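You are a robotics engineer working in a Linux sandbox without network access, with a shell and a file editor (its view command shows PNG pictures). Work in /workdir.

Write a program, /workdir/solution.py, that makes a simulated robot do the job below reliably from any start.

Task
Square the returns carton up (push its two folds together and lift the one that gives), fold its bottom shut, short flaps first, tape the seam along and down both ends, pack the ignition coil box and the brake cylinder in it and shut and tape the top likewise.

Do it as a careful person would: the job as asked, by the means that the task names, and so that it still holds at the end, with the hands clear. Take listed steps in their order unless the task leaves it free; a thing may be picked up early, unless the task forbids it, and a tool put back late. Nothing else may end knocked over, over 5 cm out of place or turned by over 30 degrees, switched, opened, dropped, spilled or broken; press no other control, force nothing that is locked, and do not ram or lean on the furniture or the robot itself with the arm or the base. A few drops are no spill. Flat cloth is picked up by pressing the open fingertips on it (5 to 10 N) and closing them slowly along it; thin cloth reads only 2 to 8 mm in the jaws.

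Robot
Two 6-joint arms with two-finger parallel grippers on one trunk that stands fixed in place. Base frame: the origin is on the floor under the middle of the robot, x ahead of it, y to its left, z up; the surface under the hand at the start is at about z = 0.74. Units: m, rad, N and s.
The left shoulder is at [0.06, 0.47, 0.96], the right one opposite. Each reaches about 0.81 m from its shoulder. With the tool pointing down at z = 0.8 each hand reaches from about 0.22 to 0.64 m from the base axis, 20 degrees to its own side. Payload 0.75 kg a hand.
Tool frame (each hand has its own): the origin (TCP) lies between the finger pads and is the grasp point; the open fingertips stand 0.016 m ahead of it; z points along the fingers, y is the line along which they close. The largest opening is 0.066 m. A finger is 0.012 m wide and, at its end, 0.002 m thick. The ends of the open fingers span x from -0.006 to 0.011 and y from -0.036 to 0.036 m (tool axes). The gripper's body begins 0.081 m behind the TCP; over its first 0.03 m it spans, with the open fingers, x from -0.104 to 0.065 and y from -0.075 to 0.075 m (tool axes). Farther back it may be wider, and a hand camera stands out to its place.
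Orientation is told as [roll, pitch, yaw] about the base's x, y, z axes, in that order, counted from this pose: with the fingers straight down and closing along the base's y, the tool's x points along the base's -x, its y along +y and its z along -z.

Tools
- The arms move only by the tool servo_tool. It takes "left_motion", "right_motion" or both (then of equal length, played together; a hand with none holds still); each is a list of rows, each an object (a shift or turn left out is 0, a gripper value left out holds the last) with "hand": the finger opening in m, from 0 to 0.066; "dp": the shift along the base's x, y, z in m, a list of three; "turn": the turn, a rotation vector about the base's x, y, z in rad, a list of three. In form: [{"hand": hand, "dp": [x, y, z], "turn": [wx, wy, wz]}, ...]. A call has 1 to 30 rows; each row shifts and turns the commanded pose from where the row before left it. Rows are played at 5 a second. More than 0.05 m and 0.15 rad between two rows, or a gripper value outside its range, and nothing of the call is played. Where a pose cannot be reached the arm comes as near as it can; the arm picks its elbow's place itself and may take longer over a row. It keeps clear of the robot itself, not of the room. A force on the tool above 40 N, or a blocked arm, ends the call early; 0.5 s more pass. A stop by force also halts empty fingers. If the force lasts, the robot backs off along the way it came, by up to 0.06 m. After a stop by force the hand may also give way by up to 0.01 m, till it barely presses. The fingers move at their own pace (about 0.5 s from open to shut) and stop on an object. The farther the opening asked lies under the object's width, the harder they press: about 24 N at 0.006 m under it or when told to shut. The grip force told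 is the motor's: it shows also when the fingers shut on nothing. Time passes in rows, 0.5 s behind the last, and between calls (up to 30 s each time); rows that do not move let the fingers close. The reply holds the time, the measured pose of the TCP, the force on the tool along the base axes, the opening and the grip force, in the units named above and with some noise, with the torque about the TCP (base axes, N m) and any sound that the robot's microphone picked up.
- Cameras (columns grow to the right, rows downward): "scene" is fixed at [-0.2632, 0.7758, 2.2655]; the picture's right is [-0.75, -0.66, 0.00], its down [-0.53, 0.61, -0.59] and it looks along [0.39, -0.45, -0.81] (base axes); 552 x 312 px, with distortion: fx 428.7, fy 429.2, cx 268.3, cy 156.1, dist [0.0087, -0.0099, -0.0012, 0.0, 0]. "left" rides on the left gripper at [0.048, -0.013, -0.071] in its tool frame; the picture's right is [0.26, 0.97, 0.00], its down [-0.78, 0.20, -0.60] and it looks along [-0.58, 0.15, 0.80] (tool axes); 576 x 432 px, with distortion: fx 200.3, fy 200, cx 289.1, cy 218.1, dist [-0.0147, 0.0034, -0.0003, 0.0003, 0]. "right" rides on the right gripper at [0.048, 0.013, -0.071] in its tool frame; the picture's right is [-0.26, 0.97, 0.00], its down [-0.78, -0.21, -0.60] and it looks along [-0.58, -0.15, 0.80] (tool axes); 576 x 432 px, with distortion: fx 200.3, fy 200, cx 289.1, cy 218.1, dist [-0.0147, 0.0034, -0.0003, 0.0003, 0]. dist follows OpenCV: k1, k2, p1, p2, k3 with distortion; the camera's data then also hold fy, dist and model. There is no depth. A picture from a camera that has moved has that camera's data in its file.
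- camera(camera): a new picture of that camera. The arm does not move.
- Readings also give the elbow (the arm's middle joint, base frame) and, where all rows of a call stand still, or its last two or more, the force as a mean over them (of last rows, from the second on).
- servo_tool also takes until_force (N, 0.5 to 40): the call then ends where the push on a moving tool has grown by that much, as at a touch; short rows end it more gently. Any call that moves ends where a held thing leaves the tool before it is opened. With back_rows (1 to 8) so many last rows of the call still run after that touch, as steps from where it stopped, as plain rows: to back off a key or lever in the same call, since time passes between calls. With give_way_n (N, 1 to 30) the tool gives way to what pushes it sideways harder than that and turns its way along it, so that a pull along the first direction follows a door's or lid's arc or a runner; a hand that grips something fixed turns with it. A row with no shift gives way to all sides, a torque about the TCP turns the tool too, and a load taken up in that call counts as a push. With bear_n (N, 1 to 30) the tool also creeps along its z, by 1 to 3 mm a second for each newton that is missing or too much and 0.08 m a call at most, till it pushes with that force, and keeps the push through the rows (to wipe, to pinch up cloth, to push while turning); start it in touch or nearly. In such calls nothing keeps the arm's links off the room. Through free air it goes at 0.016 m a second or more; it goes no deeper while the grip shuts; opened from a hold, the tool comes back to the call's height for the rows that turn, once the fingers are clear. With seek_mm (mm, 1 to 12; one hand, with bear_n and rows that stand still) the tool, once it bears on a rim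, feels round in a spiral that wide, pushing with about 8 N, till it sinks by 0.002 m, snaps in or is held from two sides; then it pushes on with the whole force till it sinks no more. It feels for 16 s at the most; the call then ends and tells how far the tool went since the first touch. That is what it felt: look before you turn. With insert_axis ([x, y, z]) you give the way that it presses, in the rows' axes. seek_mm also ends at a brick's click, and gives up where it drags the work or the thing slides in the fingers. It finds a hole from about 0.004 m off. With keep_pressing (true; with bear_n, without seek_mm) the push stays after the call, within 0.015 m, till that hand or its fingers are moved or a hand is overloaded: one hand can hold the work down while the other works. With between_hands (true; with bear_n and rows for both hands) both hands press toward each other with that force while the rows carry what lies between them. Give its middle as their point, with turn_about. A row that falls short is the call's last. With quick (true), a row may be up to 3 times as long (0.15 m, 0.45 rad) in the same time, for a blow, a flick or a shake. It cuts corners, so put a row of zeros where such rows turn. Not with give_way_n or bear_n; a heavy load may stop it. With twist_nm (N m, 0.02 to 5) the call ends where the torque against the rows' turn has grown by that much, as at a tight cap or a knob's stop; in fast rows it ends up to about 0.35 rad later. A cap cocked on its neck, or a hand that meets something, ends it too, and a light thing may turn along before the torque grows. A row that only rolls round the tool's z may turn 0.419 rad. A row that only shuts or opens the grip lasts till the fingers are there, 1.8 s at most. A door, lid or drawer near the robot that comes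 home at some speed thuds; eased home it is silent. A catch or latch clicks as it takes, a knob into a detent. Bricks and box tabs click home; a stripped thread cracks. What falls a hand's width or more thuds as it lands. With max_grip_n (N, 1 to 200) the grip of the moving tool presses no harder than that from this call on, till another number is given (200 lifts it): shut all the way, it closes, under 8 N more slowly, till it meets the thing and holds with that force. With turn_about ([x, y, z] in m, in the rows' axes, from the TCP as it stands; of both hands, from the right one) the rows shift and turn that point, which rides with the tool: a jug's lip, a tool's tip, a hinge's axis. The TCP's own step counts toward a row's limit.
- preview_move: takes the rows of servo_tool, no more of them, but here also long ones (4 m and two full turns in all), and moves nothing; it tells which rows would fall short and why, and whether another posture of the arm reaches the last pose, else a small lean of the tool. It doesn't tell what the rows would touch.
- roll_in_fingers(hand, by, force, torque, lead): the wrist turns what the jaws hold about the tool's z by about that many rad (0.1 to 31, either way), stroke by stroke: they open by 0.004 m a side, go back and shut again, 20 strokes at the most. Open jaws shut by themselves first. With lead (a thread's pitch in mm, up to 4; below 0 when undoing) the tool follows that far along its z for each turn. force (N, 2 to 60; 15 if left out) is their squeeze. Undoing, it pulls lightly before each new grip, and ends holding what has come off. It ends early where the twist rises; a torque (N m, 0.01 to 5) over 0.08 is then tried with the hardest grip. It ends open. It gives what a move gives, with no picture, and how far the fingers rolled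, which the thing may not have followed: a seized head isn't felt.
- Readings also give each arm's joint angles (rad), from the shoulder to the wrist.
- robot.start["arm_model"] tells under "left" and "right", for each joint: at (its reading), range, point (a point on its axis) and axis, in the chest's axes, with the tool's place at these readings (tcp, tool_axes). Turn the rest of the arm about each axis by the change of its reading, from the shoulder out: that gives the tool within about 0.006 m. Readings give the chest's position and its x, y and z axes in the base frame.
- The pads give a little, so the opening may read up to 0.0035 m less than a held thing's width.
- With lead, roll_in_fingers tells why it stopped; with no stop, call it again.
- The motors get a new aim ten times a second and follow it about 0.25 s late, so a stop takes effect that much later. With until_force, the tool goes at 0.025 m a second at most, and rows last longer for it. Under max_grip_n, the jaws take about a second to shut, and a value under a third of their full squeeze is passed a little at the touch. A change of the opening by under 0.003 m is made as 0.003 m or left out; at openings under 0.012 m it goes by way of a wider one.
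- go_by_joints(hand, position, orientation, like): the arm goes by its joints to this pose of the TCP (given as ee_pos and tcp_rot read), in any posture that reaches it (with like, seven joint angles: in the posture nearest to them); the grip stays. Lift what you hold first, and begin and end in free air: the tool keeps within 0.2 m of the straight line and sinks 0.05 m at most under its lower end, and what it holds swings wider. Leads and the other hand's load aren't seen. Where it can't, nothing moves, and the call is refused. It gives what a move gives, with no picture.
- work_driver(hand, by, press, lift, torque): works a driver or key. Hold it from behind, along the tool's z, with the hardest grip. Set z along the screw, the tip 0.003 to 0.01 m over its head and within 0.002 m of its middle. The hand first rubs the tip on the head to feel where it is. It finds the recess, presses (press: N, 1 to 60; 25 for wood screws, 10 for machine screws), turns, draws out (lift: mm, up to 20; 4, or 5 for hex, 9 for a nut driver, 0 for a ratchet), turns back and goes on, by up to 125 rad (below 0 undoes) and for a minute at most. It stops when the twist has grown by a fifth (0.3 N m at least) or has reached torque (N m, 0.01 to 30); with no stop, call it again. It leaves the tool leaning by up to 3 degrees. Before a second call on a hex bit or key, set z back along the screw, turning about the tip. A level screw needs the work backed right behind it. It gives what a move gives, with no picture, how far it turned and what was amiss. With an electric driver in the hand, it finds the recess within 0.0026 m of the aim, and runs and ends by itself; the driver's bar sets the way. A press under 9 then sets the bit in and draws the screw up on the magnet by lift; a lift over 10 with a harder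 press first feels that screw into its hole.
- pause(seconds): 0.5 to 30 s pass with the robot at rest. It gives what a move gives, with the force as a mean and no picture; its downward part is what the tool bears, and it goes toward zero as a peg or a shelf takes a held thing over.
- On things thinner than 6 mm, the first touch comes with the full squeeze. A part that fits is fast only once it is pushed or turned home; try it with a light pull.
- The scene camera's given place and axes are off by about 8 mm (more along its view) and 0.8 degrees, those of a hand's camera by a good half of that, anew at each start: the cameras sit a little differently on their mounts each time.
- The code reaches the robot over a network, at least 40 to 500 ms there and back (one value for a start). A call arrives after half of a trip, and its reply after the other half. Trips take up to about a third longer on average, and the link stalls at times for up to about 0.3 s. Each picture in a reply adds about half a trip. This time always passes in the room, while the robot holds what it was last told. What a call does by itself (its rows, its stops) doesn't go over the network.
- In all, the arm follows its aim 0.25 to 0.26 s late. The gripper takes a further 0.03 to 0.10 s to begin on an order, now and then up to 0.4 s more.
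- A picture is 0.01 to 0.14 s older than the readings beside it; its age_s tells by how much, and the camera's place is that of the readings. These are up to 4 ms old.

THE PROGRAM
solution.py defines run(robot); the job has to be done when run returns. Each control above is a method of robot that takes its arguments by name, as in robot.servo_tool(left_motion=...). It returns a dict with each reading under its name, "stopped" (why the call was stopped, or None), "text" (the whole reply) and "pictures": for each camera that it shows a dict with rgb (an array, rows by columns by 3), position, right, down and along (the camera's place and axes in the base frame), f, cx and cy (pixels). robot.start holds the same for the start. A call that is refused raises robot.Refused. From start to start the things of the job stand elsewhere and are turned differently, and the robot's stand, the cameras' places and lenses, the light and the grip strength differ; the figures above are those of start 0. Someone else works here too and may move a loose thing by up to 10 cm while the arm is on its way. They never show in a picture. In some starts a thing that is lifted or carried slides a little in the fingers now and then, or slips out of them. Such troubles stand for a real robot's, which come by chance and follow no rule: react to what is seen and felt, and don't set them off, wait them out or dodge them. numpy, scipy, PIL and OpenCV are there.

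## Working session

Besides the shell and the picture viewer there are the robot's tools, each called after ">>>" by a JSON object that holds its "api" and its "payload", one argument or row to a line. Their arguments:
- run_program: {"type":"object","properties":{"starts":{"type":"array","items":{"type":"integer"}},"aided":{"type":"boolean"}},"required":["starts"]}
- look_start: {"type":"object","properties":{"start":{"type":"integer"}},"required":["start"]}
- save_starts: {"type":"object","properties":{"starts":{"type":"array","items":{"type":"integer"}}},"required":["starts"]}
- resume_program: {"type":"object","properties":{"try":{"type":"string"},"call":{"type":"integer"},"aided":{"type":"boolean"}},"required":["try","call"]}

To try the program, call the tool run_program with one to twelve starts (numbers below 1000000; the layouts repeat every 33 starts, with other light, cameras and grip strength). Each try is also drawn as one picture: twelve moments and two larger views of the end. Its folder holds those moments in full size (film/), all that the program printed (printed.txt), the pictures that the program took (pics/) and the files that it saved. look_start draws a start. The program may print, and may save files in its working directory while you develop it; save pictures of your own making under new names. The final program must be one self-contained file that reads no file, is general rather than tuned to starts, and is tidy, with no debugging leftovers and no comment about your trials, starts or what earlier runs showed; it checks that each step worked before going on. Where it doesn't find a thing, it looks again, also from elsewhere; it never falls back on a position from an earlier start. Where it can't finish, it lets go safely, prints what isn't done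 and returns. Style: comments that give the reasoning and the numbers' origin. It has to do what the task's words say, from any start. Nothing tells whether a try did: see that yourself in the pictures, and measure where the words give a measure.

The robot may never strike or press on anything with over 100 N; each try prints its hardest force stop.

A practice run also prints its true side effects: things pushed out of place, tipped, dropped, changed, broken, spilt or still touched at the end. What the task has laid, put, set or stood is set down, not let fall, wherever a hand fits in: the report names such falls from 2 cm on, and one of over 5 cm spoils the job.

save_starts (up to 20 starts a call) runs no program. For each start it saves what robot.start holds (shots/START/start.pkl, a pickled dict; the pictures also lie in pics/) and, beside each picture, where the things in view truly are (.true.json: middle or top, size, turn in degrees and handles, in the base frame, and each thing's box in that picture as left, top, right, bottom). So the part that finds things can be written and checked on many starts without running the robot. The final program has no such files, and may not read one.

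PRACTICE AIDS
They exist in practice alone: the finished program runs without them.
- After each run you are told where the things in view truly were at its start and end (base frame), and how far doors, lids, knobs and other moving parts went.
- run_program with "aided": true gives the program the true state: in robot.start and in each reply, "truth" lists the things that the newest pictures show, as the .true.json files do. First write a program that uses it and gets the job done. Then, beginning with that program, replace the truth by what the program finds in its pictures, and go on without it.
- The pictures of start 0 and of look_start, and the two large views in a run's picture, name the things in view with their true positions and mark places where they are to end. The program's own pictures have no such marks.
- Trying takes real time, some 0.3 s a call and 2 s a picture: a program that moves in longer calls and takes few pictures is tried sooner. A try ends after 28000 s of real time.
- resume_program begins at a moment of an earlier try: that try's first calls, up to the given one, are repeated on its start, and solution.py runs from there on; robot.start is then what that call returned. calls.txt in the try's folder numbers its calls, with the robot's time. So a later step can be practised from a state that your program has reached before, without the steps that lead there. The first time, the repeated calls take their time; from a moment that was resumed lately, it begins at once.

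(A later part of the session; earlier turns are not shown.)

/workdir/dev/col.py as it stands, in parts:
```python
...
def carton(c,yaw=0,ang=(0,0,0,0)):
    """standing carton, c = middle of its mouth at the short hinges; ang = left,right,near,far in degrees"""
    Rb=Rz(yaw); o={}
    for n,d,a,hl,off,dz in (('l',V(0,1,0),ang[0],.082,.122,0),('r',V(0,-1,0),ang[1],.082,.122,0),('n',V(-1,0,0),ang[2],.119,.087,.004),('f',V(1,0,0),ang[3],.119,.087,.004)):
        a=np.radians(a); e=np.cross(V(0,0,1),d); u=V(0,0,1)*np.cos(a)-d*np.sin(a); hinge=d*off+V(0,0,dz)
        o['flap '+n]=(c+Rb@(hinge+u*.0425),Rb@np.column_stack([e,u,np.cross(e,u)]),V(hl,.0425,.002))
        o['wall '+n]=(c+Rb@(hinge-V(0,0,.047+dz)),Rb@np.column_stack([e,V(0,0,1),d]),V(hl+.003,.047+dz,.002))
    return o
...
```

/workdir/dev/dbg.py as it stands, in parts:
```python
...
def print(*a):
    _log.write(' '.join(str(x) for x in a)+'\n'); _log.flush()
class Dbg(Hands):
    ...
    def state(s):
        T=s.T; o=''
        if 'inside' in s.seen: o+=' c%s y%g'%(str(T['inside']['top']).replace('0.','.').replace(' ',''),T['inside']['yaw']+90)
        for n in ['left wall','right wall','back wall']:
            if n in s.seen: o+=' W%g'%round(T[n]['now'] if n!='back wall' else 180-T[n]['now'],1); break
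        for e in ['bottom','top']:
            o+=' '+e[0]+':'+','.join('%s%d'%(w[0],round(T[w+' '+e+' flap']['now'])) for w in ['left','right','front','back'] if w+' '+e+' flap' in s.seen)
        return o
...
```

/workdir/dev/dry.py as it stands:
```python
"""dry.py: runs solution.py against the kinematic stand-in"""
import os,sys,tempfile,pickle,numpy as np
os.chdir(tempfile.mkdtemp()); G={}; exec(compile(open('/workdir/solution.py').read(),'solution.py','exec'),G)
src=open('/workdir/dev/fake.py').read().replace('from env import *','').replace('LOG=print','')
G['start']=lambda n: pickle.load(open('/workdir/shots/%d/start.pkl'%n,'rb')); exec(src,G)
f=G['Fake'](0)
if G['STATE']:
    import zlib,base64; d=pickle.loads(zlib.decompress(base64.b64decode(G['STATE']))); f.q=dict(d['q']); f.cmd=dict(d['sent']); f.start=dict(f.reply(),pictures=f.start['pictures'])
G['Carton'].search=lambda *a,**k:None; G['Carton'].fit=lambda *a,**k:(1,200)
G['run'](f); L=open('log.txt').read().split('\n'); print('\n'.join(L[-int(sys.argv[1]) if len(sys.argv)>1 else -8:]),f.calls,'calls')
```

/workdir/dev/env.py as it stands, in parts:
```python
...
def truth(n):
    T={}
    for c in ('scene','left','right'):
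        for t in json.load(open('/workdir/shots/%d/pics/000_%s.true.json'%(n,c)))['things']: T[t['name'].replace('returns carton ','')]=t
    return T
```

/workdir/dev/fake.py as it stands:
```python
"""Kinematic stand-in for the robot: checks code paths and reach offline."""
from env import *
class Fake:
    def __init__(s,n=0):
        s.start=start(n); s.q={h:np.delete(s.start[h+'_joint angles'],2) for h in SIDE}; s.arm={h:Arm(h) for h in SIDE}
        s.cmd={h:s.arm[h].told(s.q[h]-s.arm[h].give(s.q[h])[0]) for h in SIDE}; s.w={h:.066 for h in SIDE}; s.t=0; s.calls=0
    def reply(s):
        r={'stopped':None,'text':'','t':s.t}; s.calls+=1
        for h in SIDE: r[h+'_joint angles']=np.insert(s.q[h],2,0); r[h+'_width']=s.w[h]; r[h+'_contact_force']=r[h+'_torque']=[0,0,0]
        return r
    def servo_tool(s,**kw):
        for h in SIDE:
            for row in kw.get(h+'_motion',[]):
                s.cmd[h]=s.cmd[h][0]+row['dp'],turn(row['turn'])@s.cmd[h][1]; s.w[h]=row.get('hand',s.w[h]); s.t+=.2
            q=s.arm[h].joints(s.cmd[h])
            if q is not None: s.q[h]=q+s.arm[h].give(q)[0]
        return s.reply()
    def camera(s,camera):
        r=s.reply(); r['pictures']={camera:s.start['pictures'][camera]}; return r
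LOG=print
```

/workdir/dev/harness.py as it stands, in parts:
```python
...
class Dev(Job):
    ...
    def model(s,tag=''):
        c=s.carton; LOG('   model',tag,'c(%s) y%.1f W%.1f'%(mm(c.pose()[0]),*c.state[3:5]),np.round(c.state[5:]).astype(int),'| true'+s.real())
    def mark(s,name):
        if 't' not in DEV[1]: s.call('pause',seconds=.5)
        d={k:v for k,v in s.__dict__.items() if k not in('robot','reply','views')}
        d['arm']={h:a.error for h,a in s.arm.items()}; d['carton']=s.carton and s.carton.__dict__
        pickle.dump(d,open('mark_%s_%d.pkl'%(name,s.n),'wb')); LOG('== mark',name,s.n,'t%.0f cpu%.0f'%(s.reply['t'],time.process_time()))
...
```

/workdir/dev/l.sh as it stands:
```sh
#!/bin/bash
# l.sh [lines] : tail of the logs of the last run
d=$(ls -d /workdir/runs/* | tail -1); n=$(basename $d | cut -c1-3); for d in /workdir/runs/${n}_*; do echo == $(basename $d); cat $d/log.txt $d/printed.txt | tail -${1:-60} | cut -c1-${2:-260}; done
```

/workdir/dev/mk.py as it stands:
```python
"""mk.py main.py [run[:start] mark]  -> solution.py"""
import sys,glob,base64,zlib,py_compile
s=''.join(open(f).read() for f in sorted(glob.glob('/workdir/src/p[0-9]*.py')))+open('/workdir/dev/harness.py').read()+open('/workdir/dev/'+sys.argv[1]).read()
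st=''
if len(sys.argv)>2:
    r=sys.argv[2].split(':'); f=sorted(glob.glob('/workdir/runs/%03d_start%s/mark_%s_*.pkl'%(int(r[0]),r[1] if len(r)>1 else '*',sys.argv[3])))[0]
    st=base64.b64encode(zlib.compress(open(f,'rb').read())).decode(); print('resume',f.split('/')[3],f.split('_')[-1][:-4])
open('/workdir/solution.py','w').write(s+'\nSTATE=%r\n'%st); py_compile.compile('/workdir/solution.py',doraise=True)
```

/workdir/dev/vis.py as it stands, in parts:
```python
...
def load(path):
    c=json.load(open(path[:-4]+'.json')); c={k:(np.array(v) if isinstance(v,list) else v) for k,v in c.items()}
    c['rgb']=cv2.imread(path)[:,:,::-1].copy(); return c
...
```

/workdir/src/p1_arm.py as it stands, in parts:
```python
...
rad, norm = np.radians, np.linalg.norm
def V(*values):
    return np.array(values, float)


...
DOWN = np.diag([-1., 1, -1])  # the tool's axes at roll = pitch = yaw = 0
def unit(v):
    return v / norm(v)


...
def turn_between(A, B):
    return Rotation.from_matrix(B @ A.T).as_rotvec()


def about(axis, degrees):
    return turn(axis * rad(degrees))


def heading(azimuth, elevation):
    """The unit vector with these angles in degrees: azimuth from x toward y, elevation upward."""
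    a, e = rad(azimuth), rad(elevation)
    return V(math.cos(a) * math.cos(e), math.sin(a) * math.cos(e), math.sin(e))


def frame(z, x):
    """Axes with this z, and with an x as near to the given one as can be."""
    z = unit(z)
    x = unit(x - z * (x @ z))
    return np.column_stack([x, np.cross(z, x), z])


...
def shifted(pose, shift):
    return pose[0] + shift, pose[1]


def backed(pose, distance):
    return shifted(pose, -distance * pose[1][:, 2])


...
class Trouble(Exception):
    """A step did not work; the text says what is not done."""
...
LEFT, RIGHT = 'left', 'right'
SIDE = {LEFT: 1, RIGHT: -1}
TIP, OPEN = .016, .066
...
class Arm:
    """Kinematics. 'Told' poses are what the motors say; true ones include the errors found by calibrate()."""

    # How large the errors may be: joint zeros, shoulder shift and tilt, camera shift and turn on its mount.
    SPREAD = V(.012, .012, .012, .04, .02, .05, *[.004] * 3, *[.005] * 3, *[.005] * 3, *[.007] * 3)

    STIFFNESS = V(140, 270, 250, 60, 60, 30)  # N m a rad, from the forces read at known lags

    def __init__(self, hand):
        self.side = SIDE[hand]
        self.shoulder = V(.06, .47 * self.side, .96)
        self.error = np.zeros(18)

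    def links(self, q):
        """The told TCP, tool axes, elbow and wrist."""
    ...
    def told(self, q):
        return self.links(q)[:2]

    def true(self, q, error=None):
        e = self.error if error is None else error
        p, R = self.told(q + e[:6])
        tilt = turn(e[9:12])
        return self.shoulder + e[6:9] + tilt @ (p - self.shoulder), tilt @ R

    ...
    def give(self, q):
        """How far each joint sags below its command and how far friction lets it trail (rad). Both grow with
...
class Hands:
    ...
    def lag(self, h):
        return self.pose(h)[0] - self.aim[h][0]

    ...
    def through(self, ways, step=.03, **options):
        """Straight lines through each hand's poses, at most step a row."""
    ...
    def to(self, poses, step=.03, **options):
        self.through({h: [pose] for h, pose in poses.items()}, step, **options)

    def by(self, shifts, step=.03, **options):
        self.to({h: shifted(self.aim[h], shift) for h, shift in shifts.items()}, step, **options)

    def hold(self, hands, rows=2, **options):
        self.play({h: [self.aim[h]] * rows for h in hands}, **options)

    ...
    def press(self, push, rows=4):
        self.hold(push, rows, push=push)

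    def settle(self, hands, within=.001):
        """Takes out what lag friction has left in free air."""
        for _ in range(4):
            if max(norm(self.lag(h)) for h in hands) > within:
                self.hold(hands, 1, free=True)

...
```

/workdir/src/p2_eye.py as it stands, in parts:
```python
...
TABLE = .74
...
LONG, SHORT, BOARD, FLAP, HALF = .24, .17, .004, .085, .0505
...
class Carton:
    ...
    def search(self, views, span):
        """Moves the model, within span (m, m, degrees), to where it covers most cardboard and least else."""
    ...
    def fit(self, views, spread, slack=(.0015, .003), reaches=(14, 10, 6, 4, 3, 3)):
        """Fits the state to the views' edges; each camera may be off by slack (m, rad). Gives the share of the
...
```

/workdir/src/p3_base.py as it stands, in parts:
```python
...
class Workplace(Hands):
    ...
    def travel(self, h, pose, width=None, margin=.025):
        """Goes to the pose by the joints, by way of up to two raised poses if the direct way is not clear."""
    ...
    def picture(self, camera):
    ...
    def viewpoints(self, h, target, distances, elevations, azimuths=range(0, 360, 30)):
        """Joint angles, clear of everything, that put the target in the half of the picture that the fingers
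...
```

```bash
cd /workdir/dev; ./l.sh 30 120; cat > a.py <<'E'
from env import *
R=pickle.load(open('/workdir/runs/067_start0/raw.pkl','rb'))
h=RIGHT; a=Arm(h)
for r in R:
    q,qs,F,T,_,_=r[h]
    p,Rm=a.told(q); J=np.array([np.r_[a.told(q+1e-5*d)[0]-p,turn_between(Rm,a.told(q+1e-5*d)[1])]/1e-5 for d in np.eye(6)])
    print(np.round((qs-q+a.give(q)[0])*1000,1),np.round(-J@np.r_[F,T],2),F,T)
E
python3 a.py
```

```text
== 067_start0
#53 t103  R(369,-419,795) e1,1,1 F1,1,3 w0 c(352,-150,828) y0 W2 b:l0,r0,f0,b0 t:l0,f0,b0
#54 t105  R(366,-421,759) e-1,-1,1 F-6,-1,3 w0 c(352,-150,828) y0 W2 b:l0,r0,f0,b0 t:l0,f0,b0
#55 t106  R(366,-421,757) e-1,-1,3 F-9,-1,9 w0 c(352,-150,828) y0 W2 b:l0,r0,f0,b0 t:l0,f0,b0
#56 t107  R(367,-421,756) e-1,-1,5 F-11,-2,19 w0 c(352,-150,828) y0 W2 b:l0,r0,f0,b0 t:l0,f0,b0
#57 t108  R(367,-421,757) e0,-1,9 F-11,-2,26 w0 c(352,-150,828) y0 W2 b:l0,r0,f0,b0 t:l0,f0,b0
#58 t109  R(369,-421,806) e1,-1,2 F0,1,-4 w0 c(352,-150,828) y0 W2 b:l0,r0,f0,b0 t:l0,f0,b0
#59 t111  R(350,-420,1088) e0,0,-2 F0,0,-4 w0 c(352,-150,828) y0 W2 b:r0,b0 t:b0
#60 t116  R(400,-411,793) e-2,-1,1 F2,0,3 w0 c(352,-150,828) y0 W2 b:l0,r0,f0,b0 t:l0,f0,b0
#61 t118  R(401,-411,759) e0,-1,3 F-10,-2,16 w0 c(352,-150,828) y0 W2 b:l0,r0,f0,b0 t:l0,f0,b0
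#62 t119  R(401,-411,759) e-1,-1,7 F-14,-4,26 w0 c(352,-150,828) y0 W2 b:l0,r0,f0,b0 t:l0,f0,b0
#63 t120  R(402,-412,759) e0,-2,10 F-15,-5,33 w0 c(352,-150,828) y0 W2 b:l0,r0,f0,b0 t:l0,f0,b0
  NOTE #64 ['stops so far: 1, the hardest at 40 N', 'stopped in row 2 (right hand): the force on the tool passed its lim
#64 t121  R(403,-411,760) e1,-1,14 F0,1,3 w0 c(352,-150,828) y0 W2 b:l0,r0,f0,b0 t:l0,f0,b0
gh({h: [pose] for h, pose in poses.items()}, step, **options)
  File "solution.py", line 270, in through
    self.play({h: path[1:] for h, path in paths.items()}, **options)
  File "solution.py", line 257, in play
    raise Trouble(f"a move was cut short ({reply['stopped'] or 'out of reach'})")
<run_path>.Trouble: a move was cut short (stopped in row 2 (right hand): the force on the tool passed its limit at 40 N 

#64 t121  L(348,423,1089) e0,0,0 F-1,1,0 w0 R(403,-411,760) e0,0,0 F0,1,3 w0 c(352,-150,828) y0 W2 b:l0,r0,f0,b0 t:l0,f0
[ -7.   16.    7.4   2.3   1.2 -12.8] [-0.21  0.89  0.42 -0.04 -0.36  0.03] [0.6, 0.6, 3.1] [-0.07, 0.17, 0.06]
[  0.2  17.9 -12.3   2.6  -3.8  -3. ] [ 0.05 -0.38 -2.25  0.1  -1.49  0.02] [-5.5, -1.1, 3.1] [-0.02, 0.21, 0.03]
[  0.2  21.3 -12.5   2.9  -8.   -1.7] [ 0.    1.17 -2.86  0.04 -2.36  0.01] [-9.1, -1.4, 9.4] [0.03, -0.16, 0.0]
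[  0.3  26.1  -9.4   3.1 -18.8  -2.2] [ 0.03  3.77 -2.79  0.05 -3.71 -0.03] [-10.7, -1.7, 19.3] [-0.03, -0.07, -0.01]
[  0.3  34.   -8.5   3.3 -26.6  -2.7] [ 0.19  5.57 -2.46  0.17 -4.46  0.01] [-10.9, -2.4, 25.6] [-0.03, 0.02, 0.03]
[ 0.  -5.2 -8.2 -2.9  5.2  7. ] [-0.18 -1.19 -0.25 -0.17  0.63  0.02] [0.2, 0.7, -4.5] [0.09, -0.14, -0.02]
[  3.9 -12.2 -12.2  -1.7   3.9  -1.7] [ 0.01 -1.02 -0.99 -0.08  0.24 -0.01] [0.1, 0.0, -4.1] [0.09, -0.18, -0.01]
[ 0.9 18.8 -2.7  2.1  0.  -0.9] [-0.08  1.14  1.02 -0.42 -0.22  0.02] [2.1, 0.3, 3.0] [0.09, 0.13, 0.11]
[  2.   20.6  -8.7   6.2 -11.8  -8.4] [ 0.    3.27 -2.42  0.68 -2.8   0.01] [-10.3, -2.1, 16.4] [-0.24, 0.0, 0.06]
[  5.2  28.3 -10.    5.8 -23.2 -10.6] [ 0.31  5.35 -3.17  0.77 -4.26 -0.04] [-14.4, -3.7, 25.6] [-0.2, 0.06, 0.03]
[  7.3  37.1  -9.8   9.3 -29.9 -13.8] [ 0.67  7.63 -2.72  0.6  -5.12 -0.06] [-15.3, -5.0, 33.3] [-0.22, 0.11, 0.06]
[  9.4  44.   -9.7   6.8 -38.6 -17.9] [-0.14  0.87  0.14 -0.24 -0.31 -0.03] [-0.4, 0.6, 2.8] [-0.05, -0.07, -0.09]
```

```bash
cd /workdir/dev; sed -i 's/STIFFNESS = V(140, 270, 250, 60, 60, 30)/STIFFNESS = V(140, 280, 280, 110, 130, 50)/' ../src/p1_arm.py
cat > a.py <<'E'
from env import *
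names=set()
for n in range(33):
    T=truth(n); names|=set(T)
    f=lambda k:('%4d,%4d,%4d'%(T[k]['centre'][0]*1000,T[k]['centre'][1]*1000,T[k]['yaw'])) if k in T else ' '*14
    print('%2d'%n,'C',f('returns carton'),'| coil',f('ignition coil box'),'| cyl',f('brake cylinder'),'| leaf',f('carton leaflet'),'| gun',f('red tape gun'))
print([n for n in names if 'flap' not in n and 'wall' not in n])
E
python3 a.py
```

```text
 0 C  352, -65, -90 | coil  461, 373,-166 | cyl  409, 245,  80 | leaf  682,-150, -90 | gun               
 1 C  323, -15, -65 | coil  540, 191,-119 | cyl  342, 187,-175 | leaf  687,-186, -98 | gun               
 2 C                | coil  499, 161, -40 | cyl  626, 211, 146 | leaf  650,-244, -77 | gun               
 3 C                | coil  704, 193,-130 | cyl  317, 132,-172 | leaf  726,-273, -89 | gun               
 4 C                | coil  608, 241, 120 | cyl  375, 157,   0 | leaf                | gun               
 5 C  324,-128, -95 | coil  553, 152, -76 | cyl  297,  90, -83 | leaf  695,-247, -90 | gun               
 6 C  292, -22, -81 | coil  590, 384,  70 | cyl  419, 368, 177 | leaf  623,-199,-101 | gun               
 7 C                | coil  473, 193, -48 | cyl  341, 281, -71 | leaf                | gun               
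 8 C  339, -84, -86 | coil  301, 204,  62 | cyl  477, 148,  57 | leaf  719,-267, -98 | gun               
 9 C                | coil  690, 216, 174 | cyl  517, 166,-156 | leaf  718,-198, -88 | gun               
10 C  304, -39, -72 | coil  502, 327, 165 | cyl  379, 300,  51 | leaf  646, -19, -87 | gun               
11 C                | coil  593, 185,  95 | cyl  442, 320,-156 | leaf                | gun               
12 C  333, -89, -99 | coil  313, 227, -43 | cyl  450, 188,-130 | leaf  650, -80, -89 | gun               
13 C  320,-142, -67 | coil  422, 237,  -5 | cyl  287, 197, -78 | leaf  601, -96, -72 | gun               
14 C  429,-169, -68 | coil  628, 156,-136 | cyl  501, 225,  86 | leaf                | gun               
15 C                | coil  721, 230,  -3 | cyl  304,  88, -58 | leaf  755,-288, -73 | gun               
16 C  256, -53, -85 | coil  550, 165, -19 | cyl  437, 290,  60 | leaf  566,-284, -97 | gun               
17 C                | coil  666, 223, 169 | cyl  429, 225, 109 | leaf                | gun               
18 C                | coil  587, 282,  99 | cyl  418, 357, -19 | leaf  734, -72, -93 | gun               
19 C  302,-115, -90 | coil  446, 272, 111 | cyl  289, 209, -92 | leaf  632,-200, -90 | gun               
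20 C  359, -67, -90 | coil  491, 191,  36 | cyl  324, 199,   8 | leaf  694,-216,-105 | gun               
21 C  347,-184, -66 | coil  503, 188,   6 | cyl  459,  87, 145 | leaf  656,-170, -83 | gun               
22 C  402,-115, -90 | coil  633, 230, -58 | cyl  454, 282, -35 | leaf                | gun               
23 C  426,-123,-108 | coil  729, 248,  86 | cyl  355, 277, 159 | leaf  741,-206, -92 | gun               
24 C  343,  31, -94 | coil  335, 405,-166 | cyl  309, 289, 114 | leaf  659,  13,-101 | gun               
25 C                | coil  547, 209,-125 | cyl  448, 141, -77 | leaf  671,-309,-101 | gun               
26 C                | coil  389, 264,   1 | cyl  586, 155,  92 | leaf  632,-300, -90 | gun               
27 C                | coil  716, 269,  83 | cyl  582, 183,  79 | leaf  622,-100, -85 | gun               
28 C                | coil  616, 212, 148 | cyl  382, 217, 104 | leaf                | gun               
29 C                | coil  590, 237,  -8 | cyl  370, 191,-121 | leaf                | gun               
30 C  302,-215, -90 | coil  549, 153, -67 | cyl  341, 135, -44 | leaf  632,-300, -90 | gun               
31 C  346,-167, -73 | coil  544, 141,-100 | cyl  424, 162, -81 | leaf                | gun               
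32 C                | coil  429, 136, 163 | cyl  634, 186,  64 | leaf  658,-208, -88 | gun               
['inside', 'returns carton', 'ignition coil box', 'brake cylinder', 'carton leaflet']
```

```bash
cd /workdir; cut -c1-150 runs/063_start0/log.txt | tail -32; ls runs/063_start0/pics | tr '\n' ' '
```

```text
#53 t104  R(349,-147,809) e-1,3,1 F1,1,3 w66 c(352,-150,828) y0 W2 b:l0,f0,b0 t:l0,f0,b0
#54 t106  R(351,-149,772) e1,1,13 F-8,-6,29 w66 c(354,-149,828) y0 W2 b:l0,f0,b0 t:l0,f0,b0
#55 t108  R(362,-118,771) e16,-9,12 F-4,-14,22 w66 c(366,-120,828) y-4 W2 b:l0,f0,b0 t:l0,f0,b0
#56 t109  R(345,-110,818) e-1,0,0 F-1,0,-5 w66 c(363,-119,828) y-5 W2 b:l0,f0,b0 t:l0,f0,b0
(np.float64(0.8962962962962963), np.int64(121))
   model  c(365,-118,747) y-4.5 W2.0 [0 0 0 0 0 0 0 0] | true c(363,-119,828) y-5 W2 b:l0,f0,b0 t:l0,f0,b0
== mark dragged 62 t122 cpu1
#66 t135  L(384,98,760) e2,-7,11 F-9,8,19 w0 R(346,-342,753) e-2,-1,4 F-12,-10,29 w0 c(363,-120,828) y-5 W2 b:l0,f0,b0 t:l0,f0,b0
{'left': np.float64(0.008168461523904828), 'right': np.float64(0.0010205094726412093)}
#67 t137  L(384,100,762) e2,-2,1 F4,-3,-6 w0 R(345,-337,759) e-2,0,-2 F5,0,-6 w0 c(363,-120,828) y-5 W2 b:l0,f0,b0 t:l0,f0,b0
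#68 t138  L(384,99,763) e2,-2,2 F6,-4,-6 w0 R(345,-337,760) e-2,0,-1 F3,0,-6 w0 c(363,-120,828) y-5 W2 b:l0,f0,b0 t:l0,f0,b0
#69 t139  L(382,100,762) e0,-1,1 F7,-4,-6 w0 R(344,-337,760) e-4,0,-1 F-1,0,-6 w0 c(363,-120,828) y-5 W2 b:l0,f0,b0 t:l0,f0,b0
#70 t140  L(381,102,762) e-1,1,0 F4,-3,-7 w0 R(346,-338,760) e-2,0,0 F0,1,-6 w0 c(363,-120,828) y-5 W2 b:l0,f0,b0 t:l0,f0,b0
#71 t140  L(381,102,761) e-1,1,0 F2,-2,-5 w0 R(348,-338,762) e0,0,1 F0,0,-4 w0 c(363,-120,828) y-5 W2 b:l0,f0,b0 t:l0,f0,b0
#74 t142  L(382,100,757) e1,6,-4 F-6,7,4 w0 R(355,-333,762) e6,-4,1 F-3,-4,1 w0 c(366,-117,828) y-4 W2 b:l0,r0,f0,b0 t:l0,f0,b0
#75 t142  c(366,-117,828) y-4 W2 b:l0,r0,f0,b0 t:l0,f0,b0
#76 t143  L(386,100,757) e5,11,-4 F-6,11,8 w0 R(358,-334,762) e9,-9,0 F-1,-8,-2 w0 c(367,-119,828) y-5 W2 b:l0,r0,f0,b0 t:l0,f0,b0
#77 t143  c(367,-119,828) y-5 W2 b:l0,r0,f0,b0 t:l0,f0,b0
#78 t144  L(389,98,758) e8,14,-3 F-7,14,9 w0 R(360,-335,763) e11,-15,-2 F-2,-11,-1 w0 c(370,-120,828) y-5 W2.3 b:l0,r0,f0,b0 t:l0,f0,b0
#79 t144  c(370,-120,828) y-5 W2.3 b:l0,r0,f0,b0 t:l0,b0
#80 t145  L(392,97,757) e11,19,-4 F-9,19,12 w0 R(364,-336,767) e14,-21,-2 F-1,-14,-6 w0 c(373,-120,828) y-5 W3.6 b:l0,r0,f0,b0 t:l0,b0
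#81 t145  c(374,-120,828) y-5 W3.6 b:l0,r0,f0,b0 t:l0,f0,b0
#82 t146  L(396,96,758) e16,23,-4 F-9,22,15 w0 R(366,-336,770) e16,-26,-3 F-2,-18,-5 w0 c(377,-120,828) y-5 W4.6 b:l0,r0,f0,b0 t:l0,f0,b0
#83 t146  c(377,-120,828) y-5 W4.7 b:l0,r0,f0,b0 t:l0,b0
#84 t148  L(397,96,757) e18,27,-4 F-10,25,16 w0 R(369,-336,773) e18,-32,-3 F-3,-21,-6 w0 c(379,-121,828) y-5 W5.8 b:l0,r0,f0,b0 t:l0,b0
#85 t148  c(379,-121,828) y-5 W5.8 b:l0,r0,f0,b0 t:l0,f0,b0
074_right.json 074_right.png 078_left.json 078_left.png 091_left.json 091_left.png 092_right.json 092_right.png 094_scene.json 094_scene.png 096_scene.json 096_scene.png 098_scene.json 098_scene.png 100_scene.json 100_scene.png 102_scene.json 102_scene.png 104_scene.json 104_scene.png 
```

```bash
cd /workdir; python3 - <<'E'
import re
p='src/p1_arm.py'; s=open(p).read()
s=s.replace('''    def settle(self, hands, within=.001):''','''    def touch(self, hands, direction=-Z, reach=.015):
        """Goes on in short steps till each tool stays behind, and makes that place its aim."""
        free = {h: self.lag(h) @ direction for h in hands}
        for _ in range(round(reach / .0025)):
            self.by({h: .0025 * direction for h in free})
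            for h in [h for h in free if self.lag(h) @ direction < free[h] - .003]:
                self.aim[h] = shifted(self.aim[h], direction * (self.lag(h) @ direction))
                del free[h]
            if not free:
                return
        raise Trouble('a hand met nothing where it should have touched')

    def settle(self, hands, within=.001):''')
open(p,'w').write(s)
E
cat > src/p4_job.py <<'E'


# ---------------------------------------------------------------------------------------------- the carton's tube

def tip_at(origin, point, R):
    """The tool's pose with the end of its fingers at this point and these axes, both told in a thing's frame."""
    p, F = origin
    return backed((p + F @ point, F @ R), TIP)


def on_table(x, y, yaw):
    return V(x, y, TABLE), about(Z, yaw)


class Tube(Workplace):

    def look(self, h, target, azimuth, elevation, distance=.33):
        """A picture from about this direction."""
        choice = self.viewpoints(h, target, (distance, distance + .08), (elevation - 10, elevation, elevation + 12),
                                 range(azimuth - 50, azimuth + 51, 25))
        wish = target + distance * heading(azimuth, elevation)

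        def cost(q):
            p, R = self.arm[h].true(q)
            return 10 * norm(p + R @ V(.048, 0, -.071) - wish) + .3 * norm(q - self.q[h]) + abs(R[2, 1])
        self.travel(h, self.arm[h].true(min(choice, key=cost)), 0)
        return self.picture(h)

    def see_lying(self, folds=(2,)):
        c = self.carton
        views = [self.look(h, c.pose()[0], 180 - 40 * SIDE[h], 60) for h in (RIGHT, LEFT)]
        c.search(views, (.1, .1, 0))
        return c.fit(views, V(.01, .01, 0, 3, 0 if c.state[4] < 3 else 6, *[1] * 8))

    def drag_flat(self, goal):
        """Slides the flat carton with the open fingertips on its middle. It slides on the table at 0.55 times
        the load; the fingers grip it better than that."""
        down = about(Y, -15) @ DOWN
        start, end = (tip_at(on_table(*spot), Z * .014, down) for spot in (self.carton.state[[0, 1, 3]], goal))
        self.travel(RIGHT, shifted(start, Z * .05), OPEN)
        self.to({RIGHT: shifted(start, Z * .006)}, .008)
        self.touch([RIGHT])
        end[0][2] = self.aim[RIGHT][0][2]
        self.press({RIGHT: 3 * unit(end[0] - start[0]) - 7 * Z})
        self.to({RIGHT: end}, .01)
        self.press({RIGHT: -3 * Z})
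        self.by({RIGHT: Z * .06}, .015, free=True)
        self.carton.state[[0, 1, 3]] = goal

    def square(self, height=.0084, force=22):
        """Pushes the two folds together and lifts the right one, which gives."""
        c = self.carton
        p, R = c.pose()
        left_fold = V(*p[:2], TABLE) + R @ Y * (LONG + SHORT * math.cos(rad(c.state[4]))) / 2, R
        lean = {h: frame(heading(-90 * side, -50), -X) for h, side in SIDE.items()}

        def right_fold(angle):
            return V(0, -LONG - SHORT * math.cos(rad(angle)), BOARD + SHORT * math.sin(rad(angle)))

        places = {LEFT: V(0, .003, 0), RIGHT: V(0, right_fold(2)[1] - .003, 0)}
        for h in SIDE:
            self.travel(h, tip_at(left_fold, places[h] + V(0, .012 * SIDE[h], .04), lean[h]), 0)
        self.to({h: tip_at(left_fold, places[h] + V(0, .008 * SIDE[h], .006), lean[h]) for h in SIDE}, .006)
        self.touch(SIDE)
        table = {h: (self.aim[h][0] - tip_at(left_fold, 0 * Z, lean[h])[0])[2] for h in SIDE}
        LOG('table', table)

        def pose(h, shift):
            return tip_at(left_fold, places[h] + Z * table[h] + shift, lean[h])

        self.to({LEFT: pose(LEFT, V(0, .004, .001)), RIGHT: pose(RIGHT, V(0, -.004, height))}, .003, free=True)
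        self.settle([RIGHT])
        for angle, push in ((2, 3), (2, 10), (3, force), (6, force), (12, .8 * force), (25, 8), (45, 4), (60, 3)):
            self.to({LEFT: pose(LEFT, Z * .0005), RIGHT: pose(RIGHT, Z * height + right_fold(angle) - right_fold(2))},
                    .005, push={h: -push * SIDE[h] * R[:, 1] for h in SIDE})
        self.hold([RIGHT], 15)
        self.through({RIGHT: [pose(RIGHT, Z * height + right_fold(a) - right_fold(2)) for a in (45, 30, 15)]}, .008,
                     push={RIGHT: 0 * Z})

        def straddle(angle, back=0., width=.05):
            axes = frame(heading(90, -max(45, angle / 2)), -X)
            depth = width / 2 / math.tan(rad(max(angle, 90) / 2)) - BOARD / math.sin(rad(max(angle, 90) / 2))
            return tip_at(left_fold, right_fold(angle) + (depth - back) * axes[:, 2], axes)

        self.by({RIGHT: -.03 * R[:, 1]}, .01, free=True)
        self.to({RIGHT: straddle(22, .05)}, grip={RIGHT: .05}, free=True)
        self.through({RIGHT: [straddle(a) for a in (22, 35, 50, 65)]}, .008, push={RIGHT: 3 * R[:, 1]})
        self.through({RIGHT: [straddle(a) for a in (78, 88, 95)]}, .006, push={RIGHT: 3 * R[:, 1] - 8 * Z})
        self.by({LEFT: R @ V(0, .04, .04)}, .02, free=True)
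        self.by({LEFT: R @ V(0, .1, .1)}, free=True)
        self.through({RIGHT: [straddle(a) for a in (105, 115, 125, 135)]}, .006, push={RIGHT: 2 * R[:, 1] - 10 * Z})
        self.hold([RIGHT], 25)
        self.through({RIGHT: [straddle(a) for a in (125, 115, 105, 97)]}, .006, push={RIGHT: -3 * Z})
        self.to({RIGHT: straddle(88, .01)}, .004, free=True)
        self.to({RIGHT: straddle(88, .08)}, .015, free=True)
        c.state[:2], c.state[4] = (left_fold[0] - R @ Y * LONG / 2)[:2], 88


class Job(Tube):
    pass
E
cat > dev/m4.py <<'E'
def main(s):
    s.loud=True
    s.drag_flat((.35,-.175,0)); s.loud=False
    LOG(s.see_lying()); s.model(); s.mark('dragged'); s.loud=True
    s.square(); s.loud=False
    LOG(s.see_lying()); s.model(); s.mark('square')
E
cd dev; python3 - <<'E'
s=open('dry.py').read()
s=s.replace("G['run'](f);","G['Hands'].touch=lambda *a,**k:None\nG['run'](f);")
open('dry.py','w').write(s)
E
python3 mk.py m4.py 62:0 cal && python3 dry.py 6
```

```text
resume 062_start0 52
#90 t78  R(346,-222,918) e-4,-2,0 F0,0,0 w50 b: t:
#91 t79  R(352,-270,971) e2,0,3 F0,0,0 w50 b: t:
(1, 200)
   model  c(350,-90,829) y0.0 W88.0 [0 0 0 0 0 0 0 0] | true b: t:
== mark square 96 t88 cpu2
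 45 calls
```

>>> {"api": "resume_program", "payload": {
  "try": "062_start0",
  "call": 52,
  "aided": true
}}

```text
start 0: the program ran to its end; ended at 177 s after 42 calls; force stops 1, the hardest at 43 N; side effects: returns right is still touched; returns back is still touched; returns left is still touched; picture: runs/068_start0/film.png
truly, at the start (base frame, m): returns carton middle [0.352, -0.065, 0.742], turned -90.0 degrees; ignition coil box middle [0.461, 0.373, 0.767], turned -166.0 degrees; returns carton inside top [0.307, -0.065, 0.828], turned -90.0 degrees; brake cylinder middle [0.409, 0.245, 0.763], turned 80.0 degrees; returns carton left wall middle [0.352, -0.03, 0.749], turned to 2.0 degrees (shut 90.0, open 0.0); returns carton left bottom flap middle [0.262, -0.03, 0.749], turned to 0.0 degrees (shut 90.0, open 0.0); returns carton front bottom flap middle [0.258, -0.065, 0.742], turned to 0.0 degrees (shut 90.0, open 0.0); returns carton left top flap middle [0.442, -0.03, 0.749], turned to 0.0 degrees (shut 90.0, open 0.0); returns carton front top flap middle [0.446, -0.065, 0.742], turned to 0.0 degrees (shut 90.0, open 0.0); returns carton back wall middle [0.352, -0.235, 0.752], turned to 178.0 degrees (shut 90.0, open 0.0); returns carton back bottom flap middle [0.258, -0.235, 0.752], turned to 0.0 degrees (shut 90.0, open 0.0); returns carton back top flap middle [0.446, -0.235, 0.752], turned to 0.0 degrees (shut 90.0, open 0.0); carton leaflet middle [0.682, -0.15, 0.873], turned -90.0 degrees
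truly, at the end (base frame, m): ignition coil box middle [0.461, 0.373, 0.767], turned -166.0 degrees; returns carton inside top [0.313, -0.076, 0.83], turned -87.0 degrees; brake cylinder middle [0.409, 0.245, 0.763], turned 80.0 degrees; returns carton left wall middle [0.353, 0.005, 0.819], turned to 59.1 degrees (shut 90.0, open 0.0); returns carton right wall middle [0.368, -0.238, 0.818], turned to 59.1 degrees (shut 90.0, open 0.0); returns carton left top flap middle [0.443, 0.01, 0.819], turned to 0.0 degrees (shut 90.0, open 0.0); returns carton back wall middle [0.363, -0.16, 0.893], turned to 120.9 degrees (shut 90.0, open 0.0); returns carton left bottom flap middle [0.263, -0.001, 0.819], turned to 0.0 degrees (shut 90.0, open 0.0); returns carton right top flap middle [0.458, -0.232, 0.817], turned to -0.0 degrees (shut 90.0, open 0.0); returns carton right bottom flap middle [0.278, -0.243, 0.817], turned to -0.0 degrees (shut 90.0, open 0.0); returns carton back top flap middle [0.457, -0.154, 0.893], turned to 0.0 degrees (shut 90.0, open 0.0); returns carton back bottom flap middle [0.27, -0.166, 0.893], turned to 0.0 degrees (shut 90.0, open 0.0); returns carton front top flap middle [0.451, -0.067, 0.743], turned to 0.0 degrees (shut 90.0, open 0.0); returns carton front bottom flap middle [0.264, -0.079, 0.744], turned to 0.0 degrees (shut 90.0, open 0.0); carton leaflet middle [0.682, -0.15, 0.873], turned -90.0 degrees; red tape gun middle [0.565, -0.625, 0.769], turned 0.0 degrees
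truly, parts that move: returns carton left wall turns from 90 (shut) to 0 (open) degrees: 2 at the start, 2 to 59.3 on the way, 59.1 at the end; returns carton left bottom flap turns from 90 (shut) to 0 (open) degrees: 0 at the start, 0 to 0 on the way, 0 at the end; returns carton front bottom flap turns from 90 (shut) to 0 (open) degrees: 0 at the start, 0 to 0 on the way, 0 at the end; returns carton left top flap turns from 90 (shut) to 0 (open) degrees: 0 at the start, 0 to 0 on the way, 0 at the end; returns carton front top flap turns from 90 (shut) to 0 (open) degrees: 0 at the start, 0 to 0 on the way, 0 at the end; returns carton back wall turns from 90 (shut) to 0 (open) degrees: 178 at the start, 120.7 to 178 on the way, 120.9 at the end; returns carton back bottom flap turns from 90 (shut) to 0 (open) degrees: 0 at the start, 0 to 0 on the way, 0 at the end; returns carton back top flap turns from 90 (shut) to 0 (open) degrees: 0 at the start, 0 to 0 on the way, 0 at the end
```

```bash
cd /workdir/dev; ./l.sh 70 135 | sed 's/ b:.*//'
```

```text
== 068_start0
#53 t104  R(350,-148,820) e-1,2,0 F1,1,3 w66 c(352,-150,828) y0 W2
#54 t106  R(350,-151,777) e-1,-1,2 F1,1,3 w66 c(352,-150,828) y0 W2
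#55 t106  R(350,-151,774) e0,-1,1 F1,2,3 w66 c(352,-150,828) y0 W2
#56 t107  R(350,-152,772) e0,-2,2 F0,-1,3 w66 c(352,-150,828) y0 W2
#57 t108  R(350,-150,772) e0,0,4 F-2,0,8 w65 c(353,-150,828) y0 W2
#58 t109  R(350,-151,771) e0,-1,5 F-3,-3,14 w65 c(353,-150,828) y0 W2
#59 t110  R(349,-153,772) e-1,-3,1 F4,8,1 w66 c(353,-150,828) y0 W2
#60 t111  R(345,-176,772) e-1,-1,1 F4,8,1 w66 c(350,-165,828) y1 W2
#61 t113  R(344,-176,772) e-2,-1,1 F3,6,-3 w66 c(350,-165,828) y1 W2
#62 t114  R(348,-176,830) e2,-1,-1 F1,-1,-5 w66 c(350,-165,828) y1 W2
(np.float64(0.9465648854961832), np.int64(124))
   model  c(351,-165,747) y0.6 W2.0 [0 0 0 0 0 0 0 0] | true c(350,-165,828) y1 W2
== mark dragged 68 t126 cpu1
#69 t133  L(306,35,806) e2,0,0 F1,-1,3 w0 c(350,-165,828) y1 W2
#70 t136  L(351,64,791) e2,0,-1 F1,-1,2 w0 c(350,-165,828) y1 W2
#71 t138  R(353,-397,792) e0,-2,0 F2,0,3 w0 c(350,-165,828) y1 W2
#72 t140  L(349,61,758) e1,0,0 F-4,4,4 w0 R(352,-392,759) e-1,0,0 F-4,0,3 w0 c(350,-165,828) y1 W2
#73 t141  L(350,59,757) e1,-1,1 F-3,3,4 w0 R(352,-392,757) e-1,0,1 F-4,0,4 w0 c(350,-165,828) y1 W2
#74 t142  L(349,60,755) e1,-1,2 F-5,6,7 w0 R(352,-392,754) e-1,0,1 F-5,0,6 w0 c(350,-165,828) y1 W2
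#75 t143  L(350,59,756) e1,-2,5 F-6,8,11 w0 R(352,-392,754) e-1,-1,3 F-7,-2,14 w0 c(350,-165,828) y1 W2
table {'left': np.float64(0.003437865102494886), 'right': np.float64(0.0018615752674451258)}
#76 t144  L(349,57,756) e0,0,0 F-1,2,-1 w0 R(353,-387,764) e0,1,1 F6,-1,-5 w0 c(350,-165,828) y1 W2
#77 t145  R(352,-387,763) e-1,1,1 F3,0,-4 w0 c(350,-165,828) y1 W2
#78 t146  R(352,-387,764) e-1,1,1 F3,1,-4 w0 c(350,-165,828) y1 W2
#79 t146  R(352,-387,764) e-1,0,1 F0,0,-2 w0 c(350,-165,828) y1 W2
#80 t147  R(352,-387,764) e-1,0,1 F2,0,-2 w0 c(350,-165,828) y1 W2
#81 t148  L(347,50,758) e-2,-3,2 F-4,6,3 w0 R(354,-384,763) e1,0,0 F4,-1,-2 w0 c(350,-167,828) y1 W2
#82 t149  L(348,49,759) e0,-3,2 F-4,10,3 w0 R(354,-384,762) e1,0,0 F0,-4,0 w0 c(349,-169,829) y0 W2
#83 t150  L(351,49,760) e2,-4,4 F-4,17,2 w0 R(353,-384,763) e0,-1,-2 F4,-12,0 w0 c(351,-169,830) y0 W2.8
#84 t151  L(351,49,760) e3,-4,4 F-4,16,3 w0 R(354,-384,772) e0,-1,-2 F5,-11,-7 w0 c(351,-169,830) y0 W6
#85 t152  L(352,48,761) e3,-5,5 F-2,11,2 w0 R(353,-382,789) e0,-2,-3 F4,-9,-6 w0 c(352,-168,831) y0 W10.6
#86 t155  L(354,50,759) e6,-3,3 F2,5,1 w0 R(356,-375,825) e3,-7,-4 F1,-7,-6 w0 c(354,-159,837) y0 W13.4
#87 t158  L(354,52,758) e6,-1,2 F-2,5,0 w0 R(354,-339,873) e1,-5,-3 F-1,-3,-5 w0 c(354,-145,831) y0 W40.6
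#88 t160  L(354,52,756) e5,-1,0 F0,3,2 w0 R(354,-303,901) e2,-4,-3 F0,-3,-4 w0 c(354,-127,829) y0 W58.3
#89 t164  R(355,-302,901) e3,-3,-2 F1,-3,-4 w0 c(354,-126,829) y0 W58.5
#90 t168  R(353,-380,797) e0,-2,-4 F-4,2,5 w0 c(353,-167,829) y0 W13.8
#91 t169  R(354,-411,796) e1,-3,-4 F-5,2,2 w0 c(353,-167,828) y0 W13.7
#92 t170  R(351,-391,838) e-2,1,-3 F-1,0,-5 w50 c(353,-167,828) y0 W13.7
#93 t176  R(368,-290,909) e16,-20,13 F-8,-21,19 w50 c(358,-125,829) y2 W52.6
  NOTE #94 ['stops so far: 1, the hardest at 43 N', 'stopped in row 5 (right hand): the force on the tool passed its limit at 43 N (the
#94 t177  R(374,-274,923) e23,-89,11 F2,0,0 w50 c(360,-117,830) y3 W59.3
a in (78, 88, 95)]}, .006, push={RIGHT: 3 * R[:, 1] - 8 * Z})
  File "solution.py", line 270, in through
    self.play({h: path[1:] for h, path in paths.items()}, **options)
  File "solution.py", line 257, in play
    raise Trouble(f"a move was cut short ({reply['stopped'] or 'out of reach'})")
<run_path>.Trouble: a move was cut short (stopped in row 5 (right hand): the force on the tool passed its limit at 43 N (the readings a

#94 t177  L(364,61,755) e0,0,0 F-1,3,3 w0 R(374,-274,923) e0,0,0 F2,0,0 w50 c(360,-117,830) y3 W59.3
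```

```bash
cd /workdir; ls runs/068_start0/film/; python3 - <<'E'
import cv2,glob,numpy as np
fs=sorted(glob.glob('/workdir/runs/068_start0/film/*'))
print([ (f.split('/')[-1],cv2.imread(f).shape) for f in fs[-4:]])
ims=[cv2.resize(cv2.imread(f),(640,400)) for f in fs[-4:]]
cv2.imwrite('/workdir/view/a.png',np.vstack([np.hstack(ims[:2]),np.hstack(ims[2:])]))
E
```

```text
00_99s.png
01_106s.png
02_111s.png
03_123s.png
04_133s.png
05_140s.png
06_140s.png
07_148s.png
08_158s.png
09_168s.png
10_177s.png
11_177s.png
[('08_158s.png', (400, 640, 3)), ('09_168s.png', (400, 640, 3)), ('10_177s.png', (400, 640, 3)), ('11_177s.png', (400, 640, 3))]
```

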